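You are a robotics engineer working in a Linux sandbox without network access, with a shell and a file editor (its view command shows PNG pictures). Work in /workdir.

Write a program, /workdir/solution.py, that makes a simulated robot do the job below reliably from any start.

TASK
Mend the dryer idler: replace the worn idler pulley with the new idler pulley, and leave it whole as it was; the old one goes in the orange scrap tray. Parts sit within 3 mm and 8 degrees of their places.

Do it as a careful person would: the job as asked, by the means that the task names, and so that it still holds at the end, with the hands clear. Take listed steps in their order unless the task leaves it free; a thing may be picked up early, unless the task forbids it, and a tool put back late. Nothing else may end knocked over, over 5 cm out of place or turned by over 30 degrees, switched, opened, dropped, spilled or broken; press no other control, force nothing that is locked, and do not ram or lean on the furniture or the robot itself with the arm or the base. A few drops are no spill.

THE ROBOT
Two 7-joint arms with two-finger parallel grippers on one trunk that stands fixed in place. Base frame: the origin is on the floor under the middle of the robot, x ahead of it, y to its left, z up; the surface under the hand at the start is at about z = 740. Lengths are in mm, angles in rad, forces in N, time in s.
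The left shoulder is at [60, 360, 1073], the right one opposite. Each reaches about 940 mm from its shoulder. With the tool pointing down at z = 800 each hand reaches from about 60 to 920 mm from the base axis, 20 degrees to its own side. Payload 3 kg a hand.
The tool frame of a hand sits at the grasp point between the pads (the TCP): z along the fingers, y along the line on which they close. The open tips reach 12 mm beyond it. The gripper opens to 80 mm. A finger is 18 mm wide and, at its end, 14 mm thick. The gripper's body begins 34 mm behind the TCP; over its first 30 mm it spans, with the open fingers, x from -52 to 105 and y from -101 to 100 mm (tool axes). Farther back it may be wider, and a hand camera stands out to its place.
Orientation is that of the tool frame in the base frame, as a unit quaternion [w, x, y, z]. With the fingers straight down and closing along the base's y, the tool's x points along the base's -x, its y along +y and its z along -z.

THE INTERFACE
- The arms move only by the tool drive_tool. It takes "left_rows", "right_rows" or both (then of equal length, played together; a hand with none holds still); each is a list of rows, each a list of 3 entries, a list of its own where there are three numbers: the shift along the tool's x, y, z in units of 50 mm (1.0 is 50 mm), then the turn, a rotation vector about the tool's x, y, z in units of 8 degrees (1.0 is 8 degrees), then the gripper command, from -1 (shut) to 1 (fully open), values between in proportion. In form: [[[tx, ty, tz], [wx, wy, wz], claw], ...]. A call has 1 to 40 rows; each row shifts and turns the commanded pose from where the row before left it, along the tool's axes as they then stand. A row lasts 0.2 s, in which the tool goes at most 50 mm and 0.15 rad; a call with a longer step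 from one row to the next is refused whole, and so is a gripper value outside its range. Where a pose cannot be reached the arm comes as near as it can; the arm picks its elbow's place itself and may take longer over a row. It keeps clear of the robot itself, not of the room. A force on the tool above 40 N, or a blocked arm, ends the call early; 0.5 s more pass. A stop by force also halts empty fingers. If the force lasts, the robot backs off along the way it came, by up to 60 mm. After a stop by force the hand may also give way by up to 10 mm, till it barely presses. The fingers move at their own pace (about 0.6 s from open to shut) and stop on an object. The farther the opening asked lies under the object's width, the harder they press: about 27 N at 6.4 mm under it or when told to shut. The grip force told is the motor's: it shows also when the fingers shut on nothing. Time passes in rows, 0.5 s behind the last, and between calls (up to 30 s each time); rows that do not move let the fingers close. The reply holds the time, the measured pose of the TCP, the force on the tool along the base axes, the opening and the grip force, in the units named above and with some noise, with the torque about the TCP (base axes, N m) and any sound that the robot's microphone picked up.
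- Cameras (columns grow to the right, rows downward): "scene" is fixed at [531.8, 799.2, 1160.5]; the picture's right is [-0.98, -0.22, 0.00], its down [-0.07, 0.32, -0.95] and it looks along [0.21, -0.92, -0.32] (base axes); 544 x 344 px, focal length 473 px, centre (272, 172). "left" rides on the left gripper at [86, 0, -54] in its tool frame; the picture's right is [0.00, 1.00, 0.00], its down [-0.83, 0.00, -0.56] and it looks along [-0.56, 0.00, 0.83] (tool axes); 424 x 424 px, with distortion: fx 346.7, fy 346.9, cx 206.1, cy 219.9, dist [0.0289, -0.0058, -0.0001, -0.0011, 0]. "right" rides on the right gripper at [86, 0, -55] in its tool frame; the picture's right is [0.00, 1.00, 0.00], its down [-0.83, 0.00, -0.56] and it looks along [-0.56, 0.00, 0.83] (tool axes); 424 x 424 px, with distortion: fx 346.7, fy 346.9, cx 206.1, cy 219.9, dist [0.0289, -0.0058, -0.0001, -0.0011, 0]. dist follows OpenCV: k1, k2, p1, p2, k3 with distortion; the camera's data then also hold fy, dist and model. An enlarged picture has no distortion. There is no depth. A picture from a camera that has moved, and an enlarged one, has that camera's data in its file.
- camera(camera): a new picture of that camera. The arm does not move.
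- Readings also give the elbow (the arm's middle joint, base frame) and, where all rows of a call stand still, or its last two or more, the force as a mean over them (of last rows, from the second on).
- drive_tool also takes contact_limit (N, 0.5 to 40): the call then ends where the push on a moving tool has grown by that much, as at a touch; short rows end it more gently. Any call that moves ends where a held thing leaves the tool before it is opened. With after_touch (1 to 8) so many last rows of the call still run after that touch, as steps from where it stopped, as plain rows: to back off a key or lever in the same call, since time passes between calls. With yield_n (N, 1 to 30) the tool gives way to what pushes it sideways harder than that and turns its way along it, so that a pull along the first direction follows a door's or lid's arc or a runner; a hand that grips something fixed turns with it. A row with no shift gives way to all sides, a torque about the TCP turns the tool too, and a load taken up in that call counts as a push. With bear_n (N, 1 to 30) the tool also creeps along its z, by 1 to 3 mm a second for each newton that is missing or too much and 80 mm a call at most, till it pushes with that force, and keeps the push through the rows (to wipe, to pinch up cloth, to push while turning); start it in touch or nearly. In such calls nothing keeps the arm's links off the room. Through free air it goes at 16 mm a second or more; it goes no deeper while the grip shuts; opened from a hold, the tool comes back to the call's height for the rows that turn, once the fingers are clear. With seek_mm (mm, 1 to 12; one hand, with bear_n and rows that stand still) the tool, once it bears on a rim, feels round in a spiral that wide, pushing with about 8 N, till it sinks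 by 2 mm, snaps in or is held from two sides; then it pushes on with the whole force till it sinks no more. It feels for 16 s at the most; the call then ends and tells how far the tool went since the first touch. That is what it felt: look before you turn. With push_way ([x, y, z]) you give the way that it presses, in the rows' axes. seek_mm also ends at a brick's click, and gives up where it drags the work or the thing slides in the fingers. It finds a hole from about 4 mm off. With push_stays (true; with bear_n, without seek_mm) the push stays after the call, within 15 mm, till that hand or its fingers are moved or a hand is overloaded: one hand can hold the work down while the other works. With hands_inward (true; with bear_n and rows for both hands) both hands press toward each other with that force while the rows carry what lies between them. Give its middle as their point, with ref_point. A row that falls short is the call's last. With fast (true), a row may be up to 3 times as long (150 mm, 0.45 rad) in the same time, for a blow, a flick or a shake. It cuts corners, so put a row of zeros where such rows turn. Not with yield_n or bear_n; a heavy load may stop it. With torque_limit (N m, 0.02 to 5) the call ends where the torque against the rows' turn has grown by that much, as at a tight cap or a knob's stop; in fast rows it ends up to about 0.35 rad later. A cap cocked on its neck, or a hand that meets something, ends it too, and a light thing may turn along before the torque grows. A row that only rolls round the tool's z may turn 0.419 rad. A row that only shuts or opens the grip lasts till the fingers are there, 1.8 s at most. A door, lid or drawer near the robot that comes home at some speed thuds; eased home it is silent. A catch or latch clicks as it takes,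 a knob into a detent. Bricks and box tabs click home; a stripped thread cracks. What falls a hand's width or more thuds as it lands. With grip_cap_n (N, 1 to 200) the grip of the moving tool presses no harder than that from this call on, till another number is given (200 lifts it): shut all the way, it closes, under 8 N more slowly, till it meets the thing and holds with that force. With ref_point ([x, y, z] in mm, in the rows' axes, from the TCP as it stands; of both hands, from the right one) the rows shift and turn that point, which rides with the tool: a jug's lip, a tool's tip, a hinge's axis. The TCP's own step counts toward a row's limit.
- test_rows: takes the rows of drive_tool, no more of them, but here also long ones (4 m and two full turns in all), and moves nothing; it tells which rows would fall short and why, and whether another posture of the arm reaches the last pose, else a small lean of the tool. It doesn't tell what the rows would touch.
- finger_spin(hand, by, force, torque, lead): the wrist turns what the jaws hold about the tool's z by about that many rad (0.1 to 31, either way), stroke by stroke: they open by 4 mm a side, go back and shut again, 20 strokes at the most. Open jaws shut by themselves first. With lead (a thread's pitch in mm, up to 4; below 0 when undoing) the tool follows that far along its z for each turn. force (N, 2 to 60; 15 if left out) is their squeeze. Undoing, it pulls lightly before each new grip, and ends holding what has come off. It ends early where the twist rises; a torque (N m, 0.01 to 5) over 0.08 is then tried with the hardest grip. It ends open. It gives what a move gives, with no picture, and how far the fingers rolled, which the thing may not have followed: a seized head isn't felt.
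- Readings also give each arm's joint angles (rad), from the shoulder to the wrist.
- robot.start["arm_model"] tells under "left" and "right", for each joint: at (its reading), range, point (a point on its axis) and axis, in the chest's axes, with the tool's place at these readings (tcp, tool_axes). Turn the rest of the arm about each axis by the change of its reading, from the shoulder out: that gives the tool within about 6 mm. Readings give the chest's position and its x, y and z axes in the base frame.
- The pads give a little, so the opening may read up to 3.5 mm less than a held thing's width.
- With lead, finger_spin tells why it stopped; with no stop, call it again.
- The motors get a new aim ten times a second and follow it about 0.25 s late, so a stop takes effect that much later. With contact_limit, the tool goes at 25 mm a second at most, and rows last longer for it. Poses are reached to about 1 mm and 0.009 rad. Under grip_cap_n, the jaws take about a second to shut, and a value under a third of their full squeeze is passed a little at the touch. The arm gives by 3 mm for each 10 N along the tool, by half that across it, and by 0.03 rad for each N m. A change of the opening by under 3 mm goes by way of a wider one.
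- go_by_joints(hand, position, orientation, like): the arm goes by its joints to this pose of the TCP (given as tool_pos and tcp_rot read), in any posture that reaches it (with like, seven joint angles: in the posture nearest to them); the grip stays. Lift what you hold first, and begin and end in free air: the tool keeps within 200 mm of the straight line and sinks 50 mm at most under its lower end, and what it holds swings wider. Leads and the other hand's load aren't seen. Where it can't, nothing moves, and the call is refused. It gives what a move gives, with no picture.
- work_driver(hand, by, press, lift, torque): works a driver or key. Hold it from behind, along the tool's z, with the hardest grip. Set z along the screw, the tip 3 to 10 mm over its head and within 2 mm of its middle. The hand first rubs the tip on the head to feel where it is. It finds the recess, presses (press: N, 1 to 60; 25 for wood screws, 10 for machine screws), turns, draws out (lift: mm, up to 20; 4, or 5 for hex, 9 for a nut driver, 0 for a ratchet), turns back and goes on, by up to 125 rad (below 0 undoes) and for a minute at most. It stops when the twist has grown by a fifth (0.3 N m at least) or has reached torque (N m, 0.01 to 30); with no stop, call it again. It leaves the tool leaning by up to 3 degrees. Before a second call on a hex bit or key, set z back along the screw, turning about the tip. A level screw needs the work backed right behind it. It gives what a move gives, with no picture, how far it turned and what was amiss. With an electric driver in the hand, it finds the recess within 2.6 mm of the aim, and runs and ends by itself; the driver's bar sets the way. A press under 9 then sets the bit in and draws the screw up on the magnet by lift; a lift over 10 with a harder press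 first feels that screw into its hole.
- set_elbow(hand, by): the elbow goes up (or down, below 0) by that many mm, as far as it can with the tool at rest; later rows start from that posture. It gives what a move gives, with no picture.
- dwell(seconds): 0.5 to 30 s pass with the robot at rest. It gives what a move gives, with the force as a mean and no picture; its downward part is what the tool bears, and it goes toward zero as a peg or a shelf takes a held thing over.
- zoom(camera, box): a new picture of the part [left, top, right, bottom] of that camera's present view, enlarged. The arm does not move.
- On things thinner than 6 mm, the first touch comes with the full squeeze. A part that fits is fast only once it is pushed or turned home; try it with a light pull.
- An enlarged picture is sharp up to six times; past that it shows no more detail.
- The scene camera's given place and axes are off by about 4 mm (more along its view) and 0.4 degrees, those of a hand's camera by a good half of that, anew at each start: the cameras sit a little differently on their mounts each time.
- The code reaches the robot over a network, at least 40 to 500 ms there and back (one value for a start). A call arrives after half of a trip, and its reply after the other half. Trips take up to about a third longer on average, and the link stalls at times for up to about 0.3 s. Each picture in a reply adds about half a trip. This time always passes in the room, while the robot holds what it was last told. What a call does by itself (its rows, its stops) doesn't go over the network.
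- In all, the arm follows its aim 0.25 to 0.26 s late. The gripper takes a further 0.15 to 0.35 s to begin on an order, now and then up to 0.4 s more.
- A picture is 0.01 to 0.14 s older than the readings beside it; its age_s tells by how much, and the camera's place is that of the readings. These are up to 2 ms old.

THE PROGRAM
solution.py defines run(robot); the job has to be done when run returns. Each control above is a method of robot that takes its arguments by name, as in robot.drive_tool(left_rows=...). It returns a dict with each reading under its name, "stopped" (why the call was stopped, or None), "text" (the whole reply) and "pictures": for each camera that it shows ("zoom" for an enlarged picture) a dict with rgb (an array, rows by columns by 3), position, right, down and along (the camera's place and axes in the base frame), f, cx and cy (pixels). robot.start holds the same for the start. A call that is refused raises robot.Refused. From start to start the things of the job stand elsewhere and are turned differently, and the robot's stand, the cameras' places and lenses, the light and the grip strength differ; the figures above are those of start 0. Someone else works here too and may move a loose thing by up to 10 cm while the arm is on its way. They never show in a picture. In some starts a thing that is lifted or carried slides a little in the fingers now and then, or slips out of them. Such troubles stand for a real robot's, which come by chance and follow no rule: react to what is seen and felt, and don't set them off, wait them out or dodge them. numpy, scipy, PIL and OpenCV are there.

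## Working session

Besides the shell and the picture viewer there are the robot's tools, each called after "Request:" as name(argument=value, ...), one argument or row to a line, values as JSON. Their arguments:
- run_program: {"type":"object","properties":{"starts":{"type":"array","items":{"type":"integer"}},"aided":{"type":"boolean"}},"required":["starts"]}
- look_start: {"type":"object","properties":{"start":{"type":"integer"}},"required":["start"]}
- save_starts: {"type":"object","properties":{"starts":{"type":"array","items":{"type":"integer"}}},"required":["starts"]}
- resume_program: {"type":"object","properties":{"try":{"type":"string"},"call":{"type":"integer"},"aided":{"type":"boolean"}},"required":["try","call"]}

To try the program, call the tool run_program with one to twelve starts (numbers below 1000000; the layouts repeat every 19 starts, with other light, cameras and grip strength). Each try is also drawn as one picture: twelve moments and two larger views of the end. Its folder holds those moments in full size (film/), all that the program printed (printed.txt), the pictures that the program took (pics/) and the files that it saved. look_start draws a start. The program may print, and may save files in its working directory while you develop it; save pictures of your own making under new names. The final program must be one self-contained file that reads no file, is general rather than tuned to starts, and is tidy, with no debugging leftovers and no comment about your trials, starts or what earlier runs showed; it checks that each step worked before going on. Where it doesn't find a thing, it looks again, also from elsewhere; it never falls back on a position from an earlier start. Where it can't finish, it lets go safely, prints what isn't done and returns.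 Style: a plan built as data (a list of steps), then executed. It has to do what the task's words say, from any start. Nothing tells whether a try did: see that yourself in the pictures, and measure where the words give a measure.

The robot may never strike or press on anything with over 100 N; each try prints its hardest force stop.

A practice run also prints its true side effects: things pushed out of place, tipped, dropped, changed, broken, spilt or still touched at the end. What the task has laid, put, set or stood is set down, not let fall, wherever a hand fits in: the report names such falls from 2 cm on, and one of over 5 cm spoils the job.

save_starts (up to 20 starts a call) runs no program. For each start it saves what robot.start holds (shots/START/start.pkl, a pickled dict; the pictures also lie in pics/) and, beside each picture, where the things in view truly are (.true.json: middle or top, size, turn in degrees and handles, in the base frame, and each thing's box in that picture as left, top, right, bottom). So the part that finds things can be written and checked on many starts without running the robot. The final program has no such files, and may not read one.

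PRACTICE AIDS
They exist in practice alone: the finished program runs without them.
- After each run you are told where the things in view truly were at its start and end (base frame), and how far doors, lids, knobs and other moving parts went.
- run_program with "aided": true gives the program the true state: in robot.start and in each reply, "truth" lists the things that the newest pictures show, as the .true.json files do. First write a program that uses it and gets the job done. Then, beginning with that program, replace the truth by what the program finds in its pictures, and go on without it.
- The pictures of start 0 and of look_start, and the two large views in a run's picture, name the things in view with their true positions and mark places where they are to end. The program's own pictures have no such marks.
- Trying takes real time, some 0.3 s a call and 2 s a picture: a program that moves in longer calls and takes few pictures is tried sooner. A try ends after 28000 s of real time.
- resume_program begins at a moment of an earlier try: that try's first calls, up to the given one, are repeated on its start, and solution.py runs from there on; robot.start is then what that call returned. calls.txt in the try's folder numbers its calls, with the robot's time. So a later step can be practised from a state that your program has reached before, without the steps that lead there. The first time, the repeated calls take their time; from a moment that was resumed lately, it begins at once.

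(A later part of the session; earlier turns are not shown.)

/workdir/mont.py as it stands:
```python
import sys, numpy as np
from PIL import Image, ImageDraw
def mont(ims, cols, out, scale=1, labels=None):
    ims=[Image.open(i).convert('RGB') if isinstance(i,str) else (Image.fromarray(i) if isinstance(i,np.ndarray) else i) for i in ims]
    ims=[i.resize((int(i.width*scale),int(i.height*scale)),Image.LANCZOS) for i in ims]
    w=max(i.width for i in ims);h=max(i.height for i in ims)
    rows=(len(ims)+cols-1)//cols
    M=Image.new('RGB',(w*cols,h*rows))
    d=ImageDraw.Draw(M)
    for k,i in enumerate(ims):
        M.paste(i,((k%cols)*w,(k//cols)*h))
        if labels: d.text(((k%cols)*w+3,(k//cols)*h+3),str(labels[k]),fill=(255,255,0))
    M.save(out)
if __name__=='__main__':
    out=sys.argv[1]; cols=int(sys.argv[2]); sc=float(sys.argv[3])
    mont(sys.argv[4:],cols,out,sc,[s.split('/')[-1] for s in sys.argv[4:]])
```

View /workdir/v/a.png

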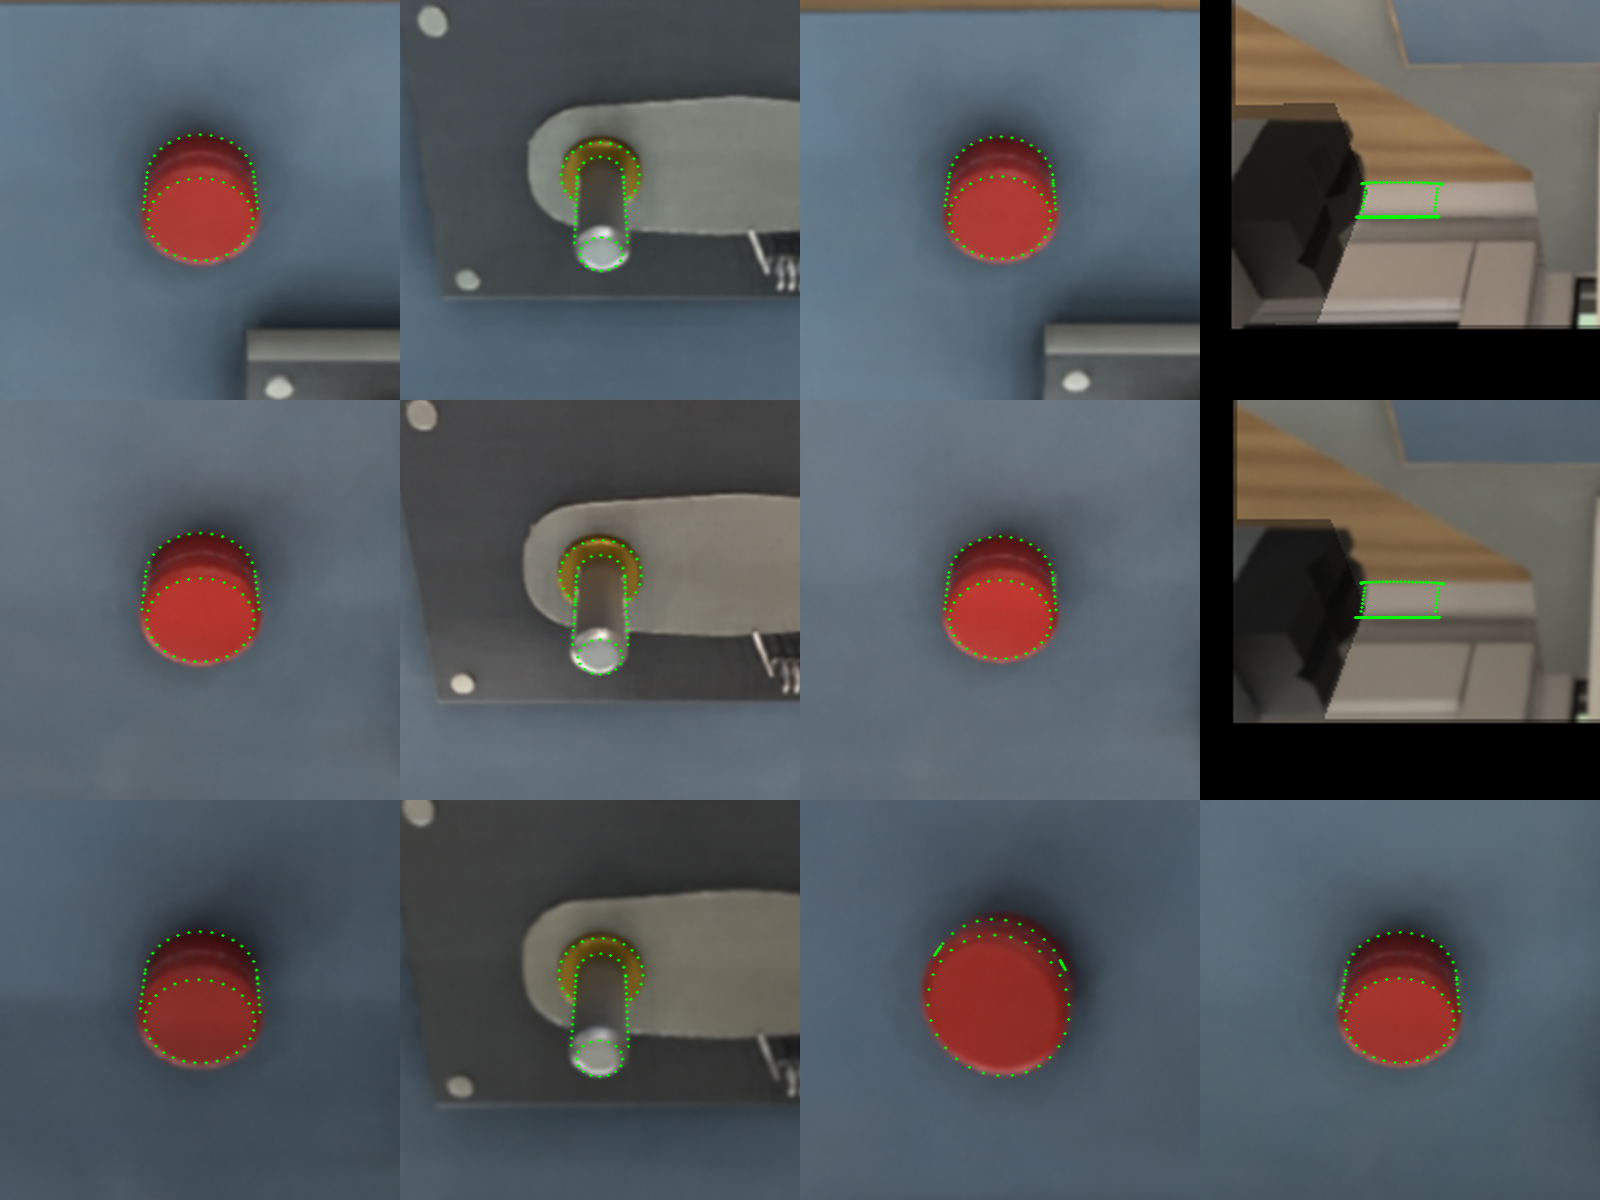

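```bash
cd /workdir && ls -la . src runs | head -90 && cat src/a_geometry.py src/b_vision.py
```

```text
.:
total 84
drwxr-xr-x  8 agent agent 4096 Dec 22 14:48 .
drwxr-xr-x 22 root  root  4096 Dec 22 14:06 ..
-rw-r--r--  1 agent agent 5668 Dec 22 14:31 collect.py
-rw-r--r--  1 agent agent 1166 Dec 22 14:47 dev.py
-rw-r--r--  1 agent agent 2331 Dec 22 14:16 lib0.py
-rw-r--r--  1 agent agent  830 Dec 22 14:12 mont.py
-rw-r--r--  1 agent agent 2290 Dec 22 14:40 mounts.pkl
drwxr-xr-x  2 agent agent 4096 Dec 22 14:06 pics
drwxr-xr-x 18 agent agent 4096 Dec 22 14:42 runs
drwxr-xr-x 21 agent agent 4096 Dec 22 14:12 shots
-rw-r--r--  1 agent agent 4432 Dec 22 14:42 solution.py
drwxr-xr-x  2 agent agent 4096 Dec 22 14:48 src
drwxr-xr-x  3 agent agent 4096 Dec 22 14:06 start0
-rw-r--r--  1 agent agent  798 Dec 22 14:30 t1.py
-rw-r--r--  1 agent agent  802 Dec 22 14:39 t2.py
-rw-r--r--  1 agent agent 2683 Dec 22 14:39 t3.py
-rw-r--r--  1 agent agent 1077 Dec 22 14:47 t4.py
-rw-r--r--  1 agent agent 2091 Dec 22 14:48 t5.py
drwxr-xr-x  2 agent agent 4096 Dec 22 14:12 v

runs:
total 72
drwxr-xr-x 18 agent agent 4096 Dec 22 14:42 .
drwxr-xr-x  8 agent agent 4096 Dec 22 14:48 ..
drwxr-xr-x  4 agent agent 4096 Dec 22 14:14 002_start12
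drwxr-xr-x  4 agent agent 4096 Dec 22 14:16 003_start0
drwxr-xr-x  4 agent agent 4096 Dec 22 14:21 004_start0
drwxr-xr-x  4 agent agent 4096 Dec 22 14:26 005_start1
drwxr-xr-x  4 agent agent 4096 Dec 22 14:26 005_start11
drwxr-xr-x  4 agent agent 4096 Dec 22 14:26 005_start2
drwxr-xr-x  4 agent agent 4096 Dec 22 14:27 005_start7
drwxr-xr-x  4 agent agent 4096 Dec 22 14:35 006_start22
drwxr-xr-x  4 agent agent 4096 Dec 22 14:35 006_start23
drwxr-xr-x  4 agent agent 4096 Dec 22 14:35 006_start24
drwxr-xr-x  4 agent agent 4096 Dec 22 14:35 006_start25
drwxr-xr-x  4 agent agent 4096 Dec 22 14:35 006_start27
drwxr-xr-x  4 agent agent 4096 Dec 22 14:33 006_start28
drwxr-xr-x  4 agent agent 4096 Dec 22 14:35 006_start33
drwxr-xr-x  4 agent agent 4096 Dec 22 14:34 006_start35
drwxr-xr-x  4 agent agent 4096 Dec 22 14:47 007_start1

src:
total 36
drwxr-xr-x 2 agent agent  4096 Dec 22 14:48 .
drwxr-xr-x 8 agent agent  4096 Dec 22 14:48 ..
-rw-r--r-- 1 agent agent  1497 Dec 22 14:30 a_geometry.py
-rw-r--r-- 1 agent agent 10215 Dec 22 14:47 b_vision.py
-rw-r--r-- 1 agent agent 10115 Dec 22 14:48 c_finders.py
from dataclasses import dataclass, field, replace

import cv2
import numpy as np
from scipy.optimize import least_squares
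from scipy.spatial.transform import Rotation

UP = np.array([0.0, 0.0, 1.0])


# ---------------------------------------------------------------- geometry

def unit(v):
    return v / np.maximum(np.linalg.norm(v, axis=-1, keepdims=True), 1e-9)


def turn(rotvec):
    return Rotation.from_rotvec(rotvec).as_matrix()


def rotvec_of(matrix):
    return Rotation.from_matrix(matrix).as_rotvec()


def level(degrees):
    """The horizontal unit vector with this heading."""
    return np.array([np.cos(np.radians(degrees)), np.sin(np.radians(degrees)), 0.0])


def heading_of(v):
    return np.degrees(np.arctan2(v[1], v[0]))


def angle_between(a, b):
    return np.degrees(np.arccos(np.clip(a @ b, -1.0, 1.0)))


def swing(a, b):
    """The least rotation that takes the unit vector a to b."""
    return turn(unit(np.cross(a, b)) * np.radians(angle_between(a, b)))


def across(axis):
    """Two unit vectors square to the axis and to each other."""
    u = unit(np.cross(axis, np.eye(3)[np.argmin(np.abs(axis))]))
    return u, np.cross(axis, u)


def flat_distance(a, b):
    return np.linalg.norm((a - b)[..., :2], axis=-1)


def tool_axes(heading, lean=0.0):
    """Fingers down, then leaning out along the heading; the camera is behind them."""
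    down = np.diag([-1.0, 1.0, -1.0])
    return turn(UP * np.radians(heading)) @ turn([0.0, -np.radians(lean), 0.0]) @ down


# ---------------------------------------------------------------- the parts

@dataclass(frozen=True)
class Shape:
    """A turned part: solids are (radius, low, high), rings are edges (radius, height)."""
    solids: tuple
    rings: tuple

    def under(self, other, height):
        return Shape(self.solids + tuple((r, a + height, b + height) for r, a, b in other.solids),
                     self.rings + tuple((r, h + height) for r, h in other.rings))


PULLEY = Shape(((28, 9, 11), (25, -9, 9), (28, -11, -9)),
               ((28, 11), (22.85, 11), (12.1, 11), (7.8, 11), (27.9, -11.2)))
CAP = Shape(((13, -8, 6.8), (11.75, 6.8, 7.8)), ((13, -8), (11.75, 7.8), (7, -8)))
# Heights on the shaft count from the middle of a seated pulley.
SHAFT = Shape(((6, -11, 19.5), (10, -13, -11)), ((10.2, -11), (4.7, 21.4), (6, -11)))
SHAFT_END = Shape(((6, 11, 19.5),), ())
SHAFT_TIP = 21.0
CAP_SEAT = 20.0


@dataclass
class Pose:
    centre: np.ndarray
    axis: np.ndarray = field(default_factory=UP.copy)
    match: float = 0.0


def outline(shape, pose, eye, spacing=2.5):
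    """The points of the part's edges that the eye sees, with their tangents."""
    u, v = across(pose.axis)
    frame = np.array([u, v, pose.axis])
    eye = frame @ (eye - pose.centre)
    points, tangents = [], []
    for r, h in shape.rings:
        a = np.linspace(0, 2 * np.pi, max(16, int(2 * np.pi * r / spacing)), endpoint=False)
        points.append(np.c_[r * np.cos(a), r * np.sin(a), np.full_like(a, h)])
        tangents.append(np.c_[-np.sin(a), np.cos(a), np.zeros_like(a)])
    away = np.hypot(eye[0], eye[1])
    for r, low, high in shape.solids:
        if high - low > 5 and away > r:
            h = np.arange(low + 1, high - 0.5, spacing)
            for a in np.arctan2(eye[1], eye[0]) + np.arccos(r / away) * np.array([-1, 1]):
                points.append(np.c_[np.tile([r * np.cos(a), r * np.sin(a)], (len(h), 1)), h])
                tangents.append(np.tile(UP, (len(h), 1)))
    points, tangents = np.vstack(points), np.vstack(tangents)
    ray = unit(eye - points)
    seen = np.ones(len(points), bool)
    for r, low, high in shape.solids:
        ends = (np.array([[low + 0.1], [high - 0.1]]) - points[:, 2]) / (ray[:, 2] + 1e-9)
        nearest = -np.sum(points[:, :2] * ray[:, :2], 1) / (np.sum(ray[:, :2] ** 2, 1) + 1e-9)
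        first, last = np.maximum(ends.min(0), 0), ends.max(0)
        at = points + np.clip(nearest, first, np.maximum(first, last))[:, None] * ray
        seen &= (last <= first) | (np.hypot(at[:, 0], at[:, 1]) > r - 0.1)
    return pose.centre + points[seen] @ frame, tangents[seen] @ frame


# ---------------------------------------------------------------- pictures

EDGE_WAYS = 8


def sample(image, pixels):
    grid = np.asarray(pixels, np.float32).reshape(1, -1, 2)
    values = cv2.remap(image, grid, None, cv2.INTER_LINEAR, borderMode=cv2.BORDER_REPLICATE)
    return values.reshape(np.shape(pixels)[:-1] + image.shape[2:])


class View:
    """A hand camera's picture; mount is the shift, in its own axes, that corrects its place."""

    def __init__(self, picture, tool, gap, mount):
        self.rgb = cv2.GaussianBlur(np.asarray(picture["rgb"], np.float32), (0, 0), 0.7)
        self.tone = np.log(self.rgb + 20)
        self.focal = np.array([picture["f"], picture.get("fy", picture["f"])])
        self.middle = np.array([picture["cx"], picture["cy"]]) - 0.5
        self.dist = np.array(picture.get("dist", np.zeros(5)), float)
        self.axes = np.array([picture["right"], picture["down"], picture["along"]], float).T
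        self.eye = np.array(picture["position"], float) + self.axes @ mount
        self.tool = tool
        self.free = self._without_fingers(gap)
        self._edges = None

    def project(self, points):
        local = (points - self.eye) @ self.axes
        x, y = np.moveaxis(local[..., :2] / np.maximum(local[..., 2:], 1.0), -1, 0)
        k1, k2, p1, p2, k3 = self.dist
        rr = np.minimum(x * x + y * y, 2.0)
        bulge = 1 + rr * (k1 + rr * (k2 + rr * k3))
        bent = np.stack([x * bulge + 2 * p1 * x * y + p2 * (rr + 2 * x * x),
                         y * bulge + 2 * p2 * x * y + p1 * (rr + 2 * y * y)], -1)
        return bent * self.focal + self.middle

    def rays(self, pixels):
        bent = (np.reshape(pixels, (-1, 1, 2)) - self.middle) / self.focal
        xy = cv2.undistortPoints(bent, np.eye(3), self.dist).reshape(-1, 2)
        rays = unit(np.c_[xy, np.ones(len(xy))]) @ self.axes.T
        return rays.reshape(np.shape(pixels)[:-1] + (3,))

    def at_height(self, pixels, z):
        rays = self.rays(pixels)
        return self.eye + rays * (z - self.eye[2]) / np.minimum(rays[..., 2:], -0.05)

    def shows(self, pixels):
        return sample(self.free, pixels) > 0.9

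    def normals(self, points, tangents):
        pixels = self.project(points)
        along = unit(self.project(points + 0.1 * tangents) - pixels)
        return pixels, np.c_[-along[:, 1], along[:, 0]]

    def _without_fingers(self, gap):
        free = np.zeros(self.rgb.shape[:2], np.float32)
        free[2:-2, 2:-2] = 1
        for side in (-1, 1):
            for profile in (((0, 11), (15, 11), (17, -8), (0, -8)),
                            ((5, -6), (18, -6), (34, -30), (20, -30))):
                corners = np.array([[x, side * (gap / 2 + y), z]
                                    for x in (-10, 10) for y, z in profile])
                pixels = self.project(self.tool[0] + corners @ self.tool[1].T)
                cv2.fillConvexPoly(free, cv2.convexHull(np.int32(pixels)), 0)
        return free

    def edges(self):
        """For each edge direction, how near each pixel is to such an edge (0 to 1)."""
        if self._edges is None:
            gx, gy = (cv2.Sobel(self.tone, -1, *d, scale=1 / 8) for d in ((1, 0), (0, 1)))
            xx, yy, xy = (gx * gx).mean(2), (gy * gy).mean(2), (gx * gy).mean(2)
            strength, way = np.sqrt(xx + yy), np.arctan2(2 * xy, xx - yy) / 2
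            grid = np.dstack(np.meshgrid(*map(np.arange, strength.shape[::-1]))).astype(np.float32)
            step = np.dstack([np.cos(way), np.sin(way)])
            ahead, behind = (cv2.remap(strength, grid + s * step, None, cv2.INTER_LINEAR)
                             for s in (1, -1))
            ridge = (strength >= np.maximum(ahead, behind)) * strength ** 2
            ridge = ridge / (ridge + 0.015 ** 2) * self.free
            maps = [ridge * np.cos(way - k * np.pi / EDGE_WAYS) ** 12 for k in range(EDGE_WAYS)]
            self._edges = np.array([cv2.GaussianBlur(cv2.dilate(np.float32(m), np.ones((3, 3))),
                                                     (0, 0), 0.8) for m in maps])
        return self._edges


def slide(view, shape, pose, reach):
    """Slides the outline over the picture, up to reach pixels; gives the best fitting pose."""
    pixels, normals = view.normals(*outline(shape, pose, view.eye, 4.0))
    way = np.round(np.arctan2(normals[:, 1], normals[:, 0]) / np.pi * EDGE_WAYS).astype(int)
    edges = view.edges()
    height, width = view.free.shape
    total, count = np.zeros((2, 2 * reach + 1, 2 * reach + 1), np.float32)
    for (x, y), k in zip(np.round(pixels).astype(int) - reach, way % EDGE_WAYS):
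        x0, y0 = max(x, 0), max(y, 0)
        x1, y1 = min(x + 2 * reach + 1, width), min(y + 2 * reach + 1, height)
        if x1 > x0 and y1 > y0:
            total[y0 - y:y1 - y, x0 - x:x1 - x] += edges[k, y0:y1, x0:x1]
            count[y0 - y:y1 - y, x0 - x:x1 - x] += view.free[y0:y1, x0:x1]
    score = total / np.maximum(count, 0.8 * len(pixels))
    row, column = np.unravel_index(np.argmax(score), score.shape)
    pixel = view.project(pose.centre) + [column - reach, row - reach]
    return pixel, float(score[row, column])


def nearest_edges(view, shape, pose, spread):
    """For each outline point: the edge pixel found beside it, the normal and a weight."""
    points, tangents = outline(shape, pose, view.eye)
    pixels, normals = view.normals(points, tangents)
    shown = view.shows(pixels)
    total = len(points)
    points, pixels, normals = points[shown], pixels[shown], normals[shown]
    if len(points) < 12:
        return None
    steps = np.arange(-2.5 * spread - 1, 2.5 * spread + 1.01, 0.5)
    profile = sample(view.tone, pixels[:, None] + steps[:, None] * normals[:, None])
    slope = np.sqrt(np.mean((profile[:, 2:] - profile[:, :-2]) ** 2, 2))
    before, here, after = slope[:, :-2], slope[:, 1:-1], slope[:, 2:]
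    offset = steps[2:-2] + 0.25 * (after - before) / np.maximum(2 * here - before - after, 1e-6)
    clear = ((here >= before) & (here > after)) * here ** 2 / (here ** 2 + 0.012 ** 2)
    best = np.argmax(clear * here ** 0.3 * np.exp(-0.5 * (steps[2:-2] / spread) ** 2), 1)
    offset, clear = (a[np.arange(len(best)), best] for a in (offset, clear))
    offset = np.where(clear > 0, offset, 0)
    match = np.sum(clear * (np.abs(offset) < 1.0)) / max(len(points), 0.6 * total)
    return points, pixels + offset[:, None] * normals, normals, clear, match


def refine(view, shape, pose, slack=(20.0, 20.0, 20.0), tilt=0.5):
    """Fits the outline to the edges; slack (mm) and tilt (rad) tell how far pose is trusted."""
    first = pose
    for spread in (3.0, 2.0, 1.5, 1.0, 1.0):
        edges = nearest_edges(view, shape, pose, spread)
        if edges is None:
            return replace(first, match=0.0)
        points, pixels, normals, clear, _ = edges
        ways = np.array(across(pose.axis))

        def misfit(x):
            tip = turn(x[3:] @ ways)
            moved = (points - pose.centre) @ tip.T + pose.centre + x[:3]
            error = np.sum((view.project(moved) - pixels) * normals, 1)
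            return np.r_[error * clear / np.sqrt(1 + np.abs(2 * error / spread) ** 1.6),
                         (pose.centre + x[:3] - first.centre) / slack,
                         (tip @ pose.axis - first.axis) / tilt]

        x = least_squares(misfit, np.zeros(5), x_scale=[1, 1, 1, 0.02, 0.02], max_nfev=6).x
        pose = Pose(pose.centre + x[:3], turn(x[3:] @ ways) @ pose.axis)
    edges = nearest_edges(view, shape, pose, 1.0)
    return replace(pose, match=float(edges[4]) if edges else 0.0)
```

```bash
cd /workdir && cat src/c_finders.py && cat dev.py && cat t5.py
```

```text
# ---------------------------------------------------------------- finding things

GOOD_MATCH = 0.6
PLATE_CORNERS = np.array([[-50, -50, 0], [120, -50, 0], [120, 50, 0], [-50, 50, 0]], float)
PLATE_TOP = -20.0
BOARD_TOP = -32.0
TRAY_RIM = 30.0
TRAY_FLOOR = 4.0


def tints(rgb):
    """How strongly red outweighs green, and the hue from red (0) to yellow (1)."""
    r, g, b = np.moveaxis(rgb, -1, 0)
    return (r - g) / (r + 10), (g - b) / np.maximum(r - b, 1)


def reddish(rgb, least=0.4):
    strength, hue = tints(rgb)
    return (strength > least) & (hue < 0.2)


def orange(rgb):
    strength, hue = tints(rgb)
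    return (strength > 0.33) & (hue > 0.2) & (hue < 0.5) & (rgb[..., 2] < 0.4 * rgb[..., 0])


def blobs(mask, least):
    """The convex outlines of the mask's patches, the largest first."""
    mask = cv2.morphologyEx(np.uint8(mask), cv2.MORPH_OPEN, np.ones((3, 3)))
    contours = cv2.findContours(mask, cv2.RETR_EXTERNAL, cv2.CHAIN_APPROX_SIMPLE)[0]
    contours = sorted(contours, key=cv2.contourArea, reverse=True)
    return [cv2.convexHull(c)[:, 0].astype(float) for c in contours if cv2.contourArea(c) > least]


def circle(pose, radius, height, count=24):
    a = np.linspace(0, 2 * np.pi, count, endpoint=False)
    rim = np.c_[np.cos(a), np.sin(a)] @ np.array(across(pose.axis))
    return pose.centre + radius * rim + height * pose.axis


def colour_at(view, points):
    return np.median(sample(view.rgb, view.project(points)), 0)


def leaning(degrees, count, axis=UP):
    u, v = across(axis)
    return [turn(np.radians(degrees) * (u * np.cos(a) + v * np.sin(a))) @ axis
            for a in np.linspace(0, 2 * np.pi, count, endpoint=False)]


def slid(view, shape, guess, reach):
    pixel, score = slide(view, shape, guess, reach)
    distance = np.linalg.norm(guess.centre - view.eye)
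    return Pose(view.eye + distance * view.rays(pixel), guess.axis, score)


def best_first(poses):
    return sorted(poses, key=lambda pose: -pose.match)


def fits(view, shape, centre, axes, reach, depths=(0.95, 1.0, 1.05), keep=4, **trust):
    """Poses of the shape that explain the edges near centre, the best first."""
    guesses = [Pose(view.eye + depth * (centre - view.eye), axis)
               for axis in axes for depth in depths]
    rough = best_first(slid(view, shape, guess, reach) for guess in guesses)
    return best_first(refine(view, shape, pose, **trust) for pose in rough[:keep])


def likely_spots(view, shape, z, axes, count):
    """Where in the whole picture the shape could be, with its middle at about height z."""
    height, width = view.free.shape
    spots = []
    for pixel in np.mgrid[30:width:52, 30:height:52].reshape(2, -1).T:
        centre = view.at_height(pixel.astype(float), z)
        if np.linalg.norm(centre - view.eye) < 560:
            spots.append(best_first(slid(view, shape, Pose(centre, axis), 27) for axis in axes)[0])
    apart = []
    for spot in best_first(spots):
        if all(np.linalg.norm(spot.centre - other.centre) > 25 for other in apart):
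            apart.append(spot)
    return [spot.centre for spot in apart[:count]]


def red_spots(view):
    """Each red patch taken as the cap: where it would be, going by its size."""
    spots = []
    for hull in blobs(reddish(view.rgb), 120)[:6]:
        moments = cv2.moments(np.float32(hull))
        ray = view.rays(np.array([moments["m10"], moments["m01"]]) / moments["m00"])
        slant = (ray @ view.axes[:, 2]) ** 1.5
        spots.append(view.eye + ray * view.focal[0] * np.sqrt(620 / moments["m00"]) / slant)
    return spots


def facing(view, pose):
    return replace(pose, axis=pose.axis * np.sign(pose.axis @ (view.eye - pose.centre)))


def looks_worn(view, pose):
    """The worn pulley is brown, and the belt has left its drum black."""
    pose = facing(view, pose)
    face = colour_at(view, circle(pose, 25.5, 11))
    sight = unit(view.eye - pose.centre)
    drum = circle(pose, 25, 0, 48)
    drum = drum[np.argsort(-drum @ sight)[:7]]
    black = sight @ pose.axis < 0.9 and colour_at(view, drum).max() < 0.3 * face.max()
    return bool(face[2] < 0.64 * face[0] or black)


def find_capped_pulley(view):
    """The worn pulley on its shaft, with the cap on top."""
    shape = PULLEY.under(CAP, CAP_SEAT)
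    for spot in red_spots(view):
        pose = fits(view, shape, spot - CAP_SEAT * UP, [UP], 10,
                    np.arange(0.85, 1.16, 0.05), keep=2, tilt=0.001)[0]
        if pose.match > 0.5 and looks_worn(view, pose):
            return pose
    return None


def find_pulley(view, worn, z, near=None):
    """A loose pulley whose middle is at about height z: at near, else anywhere in the picture."""
    flat = [UP] + leaning(14, 6) + leaning(28, 10)
    steep = leaning(50, 12) + leaning(72, 16) + leaning(90, 16)
    for axes, rough, height in ((flat, [UP] + leaning(24, 6), z),
                                (steep, leaning(55, 8) + leaning(90, 16)[:8], z + 15)):
        axes = [facing(view, Pose(view.at_height(view.middle, z), a)).axis for a in axes]
        spots = [near] if near is not None else likely_spots(view, PULLEY, height, rough, 5)
        found = [fits(view, PULLEY, spot, axes, 30 if spot is near else 10)[0] for spot in spots]
        for pose in best_first(found):
            lowest = pose.centre[2] - half_height(PULLEY, pose.axis)
            if (pose.match > GOOD_MATCH and -40 < lowest - z < 30
                    and looks_worn(view, pose) == worn):
                return replace(pose, axis=pose.axis * np.sign(pose.axis[2] + 1e-6))
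    return None


def half_height(shape, axis):
    radius, _, top = np.max(shape.solids, 0)
    return top * abs(axis[2]) + radius * np.hypot(axis[0], axis[1])


def red_overlap(view, pose):
    """How well the cap's silhouette and the red patch under it agree (0 to 1)."""
    rims = view.project(np.vstack([circle(pose, 13, -8), circle(pose, 12.5, 7.5)]))
    inside = np.zeros(view.free.shape, np.uint8)
    cv2.fillConvexPoly(inside, cv2.convexHull(np.int32(np.round(rims))), 1)
    around = cv2.dilate(inside, np.ones((15, 15))) * view.free > 0
    inside = inside * view.free > 0
    agreed = np.sum(inside & reddish(view.rgb, 0.15))
    return agreed / max(np.sum(inside | around & reddish(view.rgb)), 1)


def find_cap(view, z):
    """The loose cap at about height z; its axis points from its open end to its closed one."""
    flat = [UP] + leaning(20, 6)
    steep = leaning(45, 8) + leaning(68, 12) + leaning(90, 24)[:12]
    for spot in red_spots(view):
        if abs(spot[2] - z) > 45:
            continue
        found = []
        for axes in (flat, steep):
            axes = [facing(view, Pose(spot, axis)).axis for axis in axes]
            found += fits(view, CAP, spot, axes + [-a for a in axes], 6, keep=5)
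        scored = [replace(pose, match=pose.match * red_overlap(view, pose) ** 4) for pose in found]
        pose = facing(view, best_first(scored)[0])
        if pose.match > 0.4 and abs(pose.centre[2] - z) < 35:
            sight = unit(view.eye - pose.centre)
            hollow = (colour_at(view, circle(pose, 3.5, 8)).sum()
                      < 0.65 * colour_at(view, circle(pose, 10.3, 8)).sum())
            if sight @ pose.axis > 0.2:
                return replace(pose, axis=-pose.axis if hollow else pose.axis)
    return None


def find_held(view, shape, expected):
    """The part between the fingers, which may have slid or turned there."""
    closing = view.tool[1][:, 1]
    axes = [turn(closing * np.radians(a)) @ expected.axis for a in range(-30, 31, 10)]
    pose = fits(view, shape, expected.centre, axes, 36, (0.9, 0.95, 1.0, 1.05, 1.1), keep=5)[0]
    off_middle = abs((pose.centre - view.tool[0]) @ closing)
    return pose if pose.match > 0.5 and off_middle < 4 else None


def find_shaft(view, shape, seat, reach):
    """The shaft with what is on it, within reach pixels of where it was."""
    pose = fits(view, shape, seat, [UP], reach, (0.97, 1.0, 1.03), keep=3,
                slack=(20.0, 20.0, 3.0), tilt=0.001)[0]
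    return pose if pose.match > GOOD_MATCH else None


def plate_corners(seat, heading):
    return seat + PLATE_TOP * UP + PLATE_CORNERS @ turn(UP * np.radians(heading)).T


def find_plate_heading(view, seat):
    """The way from the shaft along the base plate of the idler."""
    def score(heading):
        corners = plate_corners(seat, heading)
        sides = np.roll(corners, -1, 0) - corners
        points = (corners + np.linspace(0.05, 0.95, 25)[:, None, None] * sides).reshape(-1, 3)
        pixels, normals = view.normals(points, np.tile(unit(sides), (25, 1)))
        way = np.round(np.arctan2(normals[:, 1], normals[:, 0]) / np.pi * EDGE_WAYS).astype(int)
        x, y = np.round(pixels).astype(int).T
        shown = view.shows(pixels)
        return view.edges()[way[shown] % EDGE_WAYS, y[shown], x[shown]].sum()

    return float(max(range(-180, 180), key=score))


def find_tray(view, board):
    """The corners of the tray's foot, if the whole tray is in the picture."""
    for hull in blobs(orange(view.rgb), 2500)[:3]:
        middle = hull.mean(0)
        if not view.shows(hull + 3 * unit(hull - middle)).all():
            continue
        rim, foot = (np.float32(view.at_height(hull, board + h)[:, :2]) for h in (TRAY_RIM, 2))
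        area, shared = cv2.intersectConvexConvex(cv2.convexHull(rim), cv2.convexHull(foot))
        if area > 0:
            box = cv2.minAreaRect(shared)
            if 100 < min(box[1]) and max(box[1]) < 142 and area > 0.88 * np.prod(box[1]):
                return np.c_[cv2.boxPoints(box), np.full(4, board)]
    return None


def is_bare(view, spot, radius):
    """Whether the picture shows nothing but plain surface round the spot."""
    points = np.vstack([circle(Pose(spot), r, 0, 48) for r in np.arange(0, radius, 1.5)])
    pixels = view.project(points)
    tones = sample(view.tone, pixels)
    plane = np.c_[points[:, :2] - spot[:2], np.ones(len(points))]
    rest = tones - plane @ np.linalg.lstsq(plane, tones, rcond=None)[0]
    return bool(view.shows(pixels).all() and np.percentile(np.abs(rest).max(1), 99) < 0.16)
import pickle,glob,time,sys,os
from mont import mont
for f in sorted(glob.glob('/workdir/src/[a-c]_*.py')): exec(open(f).read())
np.set_printoptions(precision=2,suppress=True,linewidth=170)
def load(run): return pickle.load(open(f'/workdir/runs/{run}/data.pkl','rb'))
MO=pickle.load(open('/workdir/mounts.pkl','rb'))
def mk(d,run=None):
    m=MO[run,d['hand']] if run else np.zeros(6)
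    return View(d['pic'],d['pose'],d['gap'],m[:3]+np.cross(m[3:],[0,0,150]))
RUNS=[r.split('/')[-1] for r in sorted(glob.glob('/workdir/runs/00[56]_*'))]
def tru(d,n):
    t=[t for t in d['truth'] if t['name'].startswith(n) and 'centre' in t]
    return np.array(t[0]['centre']) if t else None
def draw(view,items,size=200,out=400,c=None):
    c=view.project(items[0][1].centre) if c is None else c; k=out/size
    M=np.array([[k,0,out/2-k*c[0]],[0,k,out/2-k*c[1]]])
    im=cv2.warpAffine(np.uint8(view.rgb*(0.6+0.4*view.free[...,None])),M,(out,out),flags=cv2.INTER_CUBIC)
    for sh,po in items:
        for p in view.project(outline(sh,po,view.eye)[0]):
            q=M@[*p,1]; cv2.circle(im,(int(round(q[0]*16)),int(round(q[1]*16))),14,(0,255,0),-1,cv2.LINE_AA,4)
    return im
from dev import *
import collections
S=collections.defaultdict(list); bad=[]
def rec(k,run,p,T,t0,v=None,sh=None):
    if p is None: print('MISS',k,run); bad.append(np.uint8(v.rgb)); return
    e=p.centre-T; S[k].append([*e,angle_between(p.axis,UP),p.match,time.time()-t0])
    if np.linalg.norm(e)>3: print('OFF',k,run,e,p.axis,p.match); bad.append(draw(v,[(sh,p)]))
for run in RUNS:
    for d in load(run):
        v=mk(d,run); tag=d['tag']; t0=time.time()
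        if tag in('survey','idler'): rec(tag+' stack',run,find_capped_pulley(v),tru(d,'worn'),t0,v,PULLEY)
        if tag=='survey':
            t0=time.time(); rec('survey new',run,find_pulley(v,False,763),tru(d,'new'),t0,v,PULLEY)
            T=tru(d,'worn'); S['plate'].append([find_plate_heading(v,T)])
            print(run,''.join(str(int(is_bare(v,T+[x,y,-32],32))) for x,y in ((-95,-60),(-95,0),(-95,60),(-40,-100),(30,-100),(-130,0),(0,60),(-75,0))),tru(d,'new')-T)
        if tag=='new': rec('new',run,find_pulley(v,False,763,tru(d,'new')+[5,-5,3]),tru(d,'new'),t0,v,PULLEY)
        if tag=='tray_full': rec('worn in tray',run,find_pulley(v,True,763,tru(d,'worn')+[5,-5,3]),tru(d,'worn'),t0,v,PULLEY)
        if tag=='cap_loose': rec('cap',run,find_cap(v,760),tru(d,'red'),t0,v,CAP)
        if tag in('tray','tray_full'):
            c=find_tray(v,752); rec(tag,run,None if c is None else Pose(c.mean(0)),tru(d,'orange')-[0,0,15],t0,v,CAP)
        if tag=='shaft': rec(tag,run,find_shaft(v,SHAFT,tru(d,'idler arm')+[3,-38,7],30),tru(d,'idler arm')+[0,-35,6],t0,v,SHAFT)
        if tag=='new_on' and abs(tru(d,'new')[2]-784)<2: rec(tag,run,find_shaft(v,PULLEY.under(SHAFT_END,0),tru(d,'new')+[3,-3,1],30),tru(d,'new'),t0,v,PULLEY)
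        if tag.endswith('held') and d['gap']>10:
            sh=CAP if tag[0]=='c' else PULLEY; n={'c':'red','w':'worn','n':'new'}[tag[0]]
            rec(tag,run,find_held(v,sh,Pose(d['pose'][0]-8*UP)),tru(d,n),t0,v,sh)
for k,v in S.items(): print(k,len(v),'mean',np.mean(v,0),'sd',np.std(v,0)[:4],'minmatch',np.min(v,0)[-2:-1],'maxtilt',np.max(v,0)[3:4])
if bad: mont(bad[:12],4,'v/a.png')
```

```bash
cd /workdir && cat collect.py && cat mont.py
```

```text
import numpy as np, cv2, pickle
from scipy.spatial.transform import Rotation as Rot
import builtins
LOG=[]
def print(*a): LOG.append(' '.join(map(str,a)))
def q2R(q): return Rot.from_quat([q[1],q[2],q[3],q[0]]).as_matrix()
DOWN=np.diag([-1.,1.,-1.]); Z=np.array([0,0,1.])
def Rz(a): return Rot.from_rotvec([0,0,a]).as_matrix()
def Ry(a): return Rot.from_rotvec([0,a,0]).as_matrix()
def ori(y,t): return Rz(np.radians(y))@Ry(-np.radians(t))@DOWN
SH={'left':np.array([60,360,1073.]),'right':np.array([60,-360,1073.])}
def wrist(h,p,R):
    q=p-207*R[:,2]-SH[h]; u=q-(q@R[:,2])*R[:,2]; u/=np.linalg.norm(u)
    return np.linalg.norm(q-88*u)
class Bot:
    def __init__(s,robot):
        s.r=robot; s.last=robot.start; s.claw={'left':1.,'right':1.}; s.cmd={h:s.pose(h) for h in s.claw}; s.data=[]; s.truth={}
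        s.upd(robot.start)
    def upd(s,r):
        for t in r.get('truth',[]):
            if 'centre' in t: s.truth[t['name'].split()[0] if 'idler '!=t['name'][:6] else t['name'].split()[1]]=t
    def T(s,n): return np.array(s.truth[n]['centre'])
    def pose(s,h): return np.array(s.last[h+'_tool_pos']),q2R(s.last[h+'_tcp_rot'])
    def go(s,h,p,R=None,step=40,claw=None,**k):
        p0,R0=s.cmd[h]; p=np.array(p,float)
        if R is None: R=R0
        if claw is not None: s.claw[h]=claw
        rv=Rot.from_matrix(R0.T@R).as_rotvec(); d=p-p0
        n=max(1,int(np.ceil(max(np.linalg.norm(d)/step,np.linalg.norm(rv)/0.13))))
        rows=[[list((R0@Rot.from_rotvec(rv*i/n).as_matrix()).T@d/n/50),list(rv/n/np.radians(8)),s.claw[h]] for i in range(n)]
        s.last=s.r.drive_tool(**{h+'_rows':rows},**k)
        s.cmd[h]=(p,R)
        m,Rm=s.pose(h); L=s.last
        print(L['t'],h[0],m,'err',(m-p).round(1),(1000*Rot.from_matrix(Rm@R.T).as_rotvec()).round(0),'w%.0f'%wrist(h,p,R),'F',L[h+'_contact_force'],'gap',L[h+'_finger_gap'],L[h+'_grip_force'],L['stopped'] or '',[l for l in L['text'].split('\n') if not l.startswith(('left','right','t:','chest','stopped'))] or '')
        if s.last['stopped']: s.cmd[h]=s.pose(h)
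        return s.last
    def fine(s,h,p,R):
        s.go(h,p,R)
        for i in range(3):
            m=s.pose(h)[0]
            if np.linalg.norm(m-p)<0.9: break
            s.cmd[h]=(p+0.8*(m-p),R); s.go(h,p,R)
    def grip(s,h,c): return s.go(h,*s.cmd[h],claw=c)
    def snap(s,h,tag):
        r=s.r.camera(camera=h); s.upd(r)
        s.data.append(dict(tag=tag,hand=h,pic=r['pictures'][h],pose=s.pose(h),gap=s.last[h+'_finger_gap'],truth=r['truth']))
    def view(s,h,c,yaw,tilt,dist,tag):
        R=ori(yaw,tilt); p=c-R@(np.array([86,0,-55])+dist*np.array([-.5625,0,.8268]))
        s.go(h,p,R); s.snap(h,tag)
def head(h,p): d=p-SH[h]; return np.degrees(np.arctan2(d[1],d[0]))
def run(robot):
    b=Bot(robot)
    try: job(b)
    finally: pickle.dump(b.data,open('data.pkl','wb')); open('log.txt','w').write('\n'.join(LOG))
def job(b):
    h='right'
    cap=b.T('red'); pul=b.T('worn'); 
    b.go('left',[480,380,1020],DOWN)
    b.go(h,[cap[0]-130,cap[1]-60,1020],DOWN); b.snap(h,'survey')
    hd=head(h,cap)
    b.view(h,cap,hd-60,0,170,'idler'); b.view(h,cap,hd+50,0,170,'idler'); b.view(h,cap,hd,20,170,'idler'); b.view(h,cap,0,0,135,'idler')
    b.go(h,cap+Z*6,DOWN,claw=0.2,step=15); b.snap(h,'cap_open'); b.grip(h,-1)
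    b.go(h,cap+Z*30,step=5); b.snap(h,'cap_held')
    new=b.T('new')
    park=max([cap+[-95,y,0] for y in(-60,0,60)]+[cap+[0,-110,0]],key=lambda p:min(90,np.linalg.norm((p-new)[:2]))-0.01*p[1]); park[2]=760
    b.go(h,park+Z*72,DOWN); b.go(h,park+Z*14,DOWN); b.snap(h,'cap_held'); b.go(h,park,DOWN,step=3,contact_limit=4); b.grip(h,0.2)
    b.go(h,park+Z*72,DOWN,claw=1); b.snap(h,'cap_loose')
    b.go(h,[520,-380,950],DOWN)
    h='left'; hd=head(h,pul)
    t=[t for t in (0,10,15,20,25) if wrist(h,pul+Z*8,ori(hd,t))<705][0]
    b.view(h,b.T('orange'),0,0,260,'tray')
    b.view(h,pul,hd-40,max(t-10,0),170,'worn'); b.view(h,pul,hd+40,t,170,'worn'); b.view(h,pul,hd,t+22,180,'worn'); b.view(h,pul,hd,t,160,'worn')
    R=ori(hd,t)
    b.go(h,pul+Z*60,R); b.go(h,pul+Z*8,R,step=15); b.snap(h,'worn_open'); b.grip(h,-1); b.go(h,pul+Z*48,R,step=6); b.snap(h,'worn_held')
    tray=b.T('orange'); R=ori(0,t)
    b.go(h,[*tray[:2],832],R); b.snap(h,'worn_held_tray'); tray=b.T('orange')
    b.go(h,[*tray[:2],785],R); b.go(h,[*tray[:2],768],R,step=3,contact_limit=4); b.grip(h,0.65); b.go(h,[*tray[:2],860],R)
    b.view(h,tray,0,0,220,'tray_full')
    b.go(h,[480,380,980],DOWN)
    h='right'
    b.view(h,pul,0,0,170,'shaft')
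    b.view(h,b.T('new'),-30,0,200,'new'); b.view(h,b.T('new'),20,0,160,'new'); new=b.T('new')
    R=ori(90 if abs(new[1]-b.T('job')[1])>240 else 0 if abs(new[0]-pul[0])>60 or abs(new[1]-pul[1])>125 else 90,0)
    b.go(h,new+Z*70,R); b.go(h,new+Z*8,R,step=15); b.snap(h,'new_open'); b.grip(h,-1); b.go(h,[*new[:2],832],R,step=15); b.snap(h,'new_held')
    b.go(h,[*pul[:2],830],DOWN); b.snap(h,'new_held')
    off=b.T('new')-b.pose(h)[0]; print('off',off,b.truth['new']['tilt'])
    if np.linalg.norm(off)>30: return
    b.fine(h,pul+Z*37-off,DOWN); b.go(h,pul-Z*6-off,DOWN,step=3,contact_limit=10); b.snap(h,'new_in'); b.grip(h,1)
    b.go(h,pul+Z*70,DOWN); b.snap(h,'new_on')
    b.view(h,b.T('red'),0,0,160,'cap_loose'); c=b.T('red')
    b.go(h,c+Z*6,DOWN,step=15,claw=0.2); b.grip(h,-1); b.go(h,[*c[:2],830],DOWN,step=15); b.snap(h,'cap_held')
    b.go(h,cap+Z*22,DOWN); b.snap(h,'cap_held')
    off=b.T('red')-b.pose(h)[0]; print('off',off,b.truth['red']['tilt'])
    if np.linalg.norm(off)>30: return
    b.fine(h,cap+Z*12-off,DOWN); b.go(h,cap-Z*12-off,DOWN,step=3,contact_limit=20); b.snap(h,'cap_in'); b.grip(h,0.2)
    b.go(h,cap+Z*70,DOWN,claw=1); b.snap(h,'done')
import sys, numpy as np
from PIL import Image, ImageDraw
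def mont(ims, cols, out, scale=1, labels=None):
    ims=[Image.open(i).convert('RGB') if isinstance(i,str) else (Image.fromarray(i) if isinstance(i,np.ndarray) else i) for i in ims]
    ims=[i.resize((int(i.width*scale),int(i.height*scale)),Image.LANCZOS) for i in ims]
    w=max(i.width for i in ims);h=max(i.height for i in ims)
    rows=(len(ims)+cols-1)//cols
    M=Image.new('RGB',(w*cols,h*rows))
    d=ImageDraw.Draw(M)
    for k,i in enumerate(ims):
        M.paste(i,((k%cols)*w,(k//cols)*h))
        if labels: d.text(((k%cols)*w+3,(k//cols)*h+3),str(labels[k]),fill=(255,255,0))
    M.save(out)
if __name__=='__main__':
    out=sys.argv[1]; cols=int(sys.argv[2]); sc=float(sys.argv[3])
    mont(sys.argv[4:],cols,out,sc,[s.split('/')[-1] for s in sys.argv[4:]])
```

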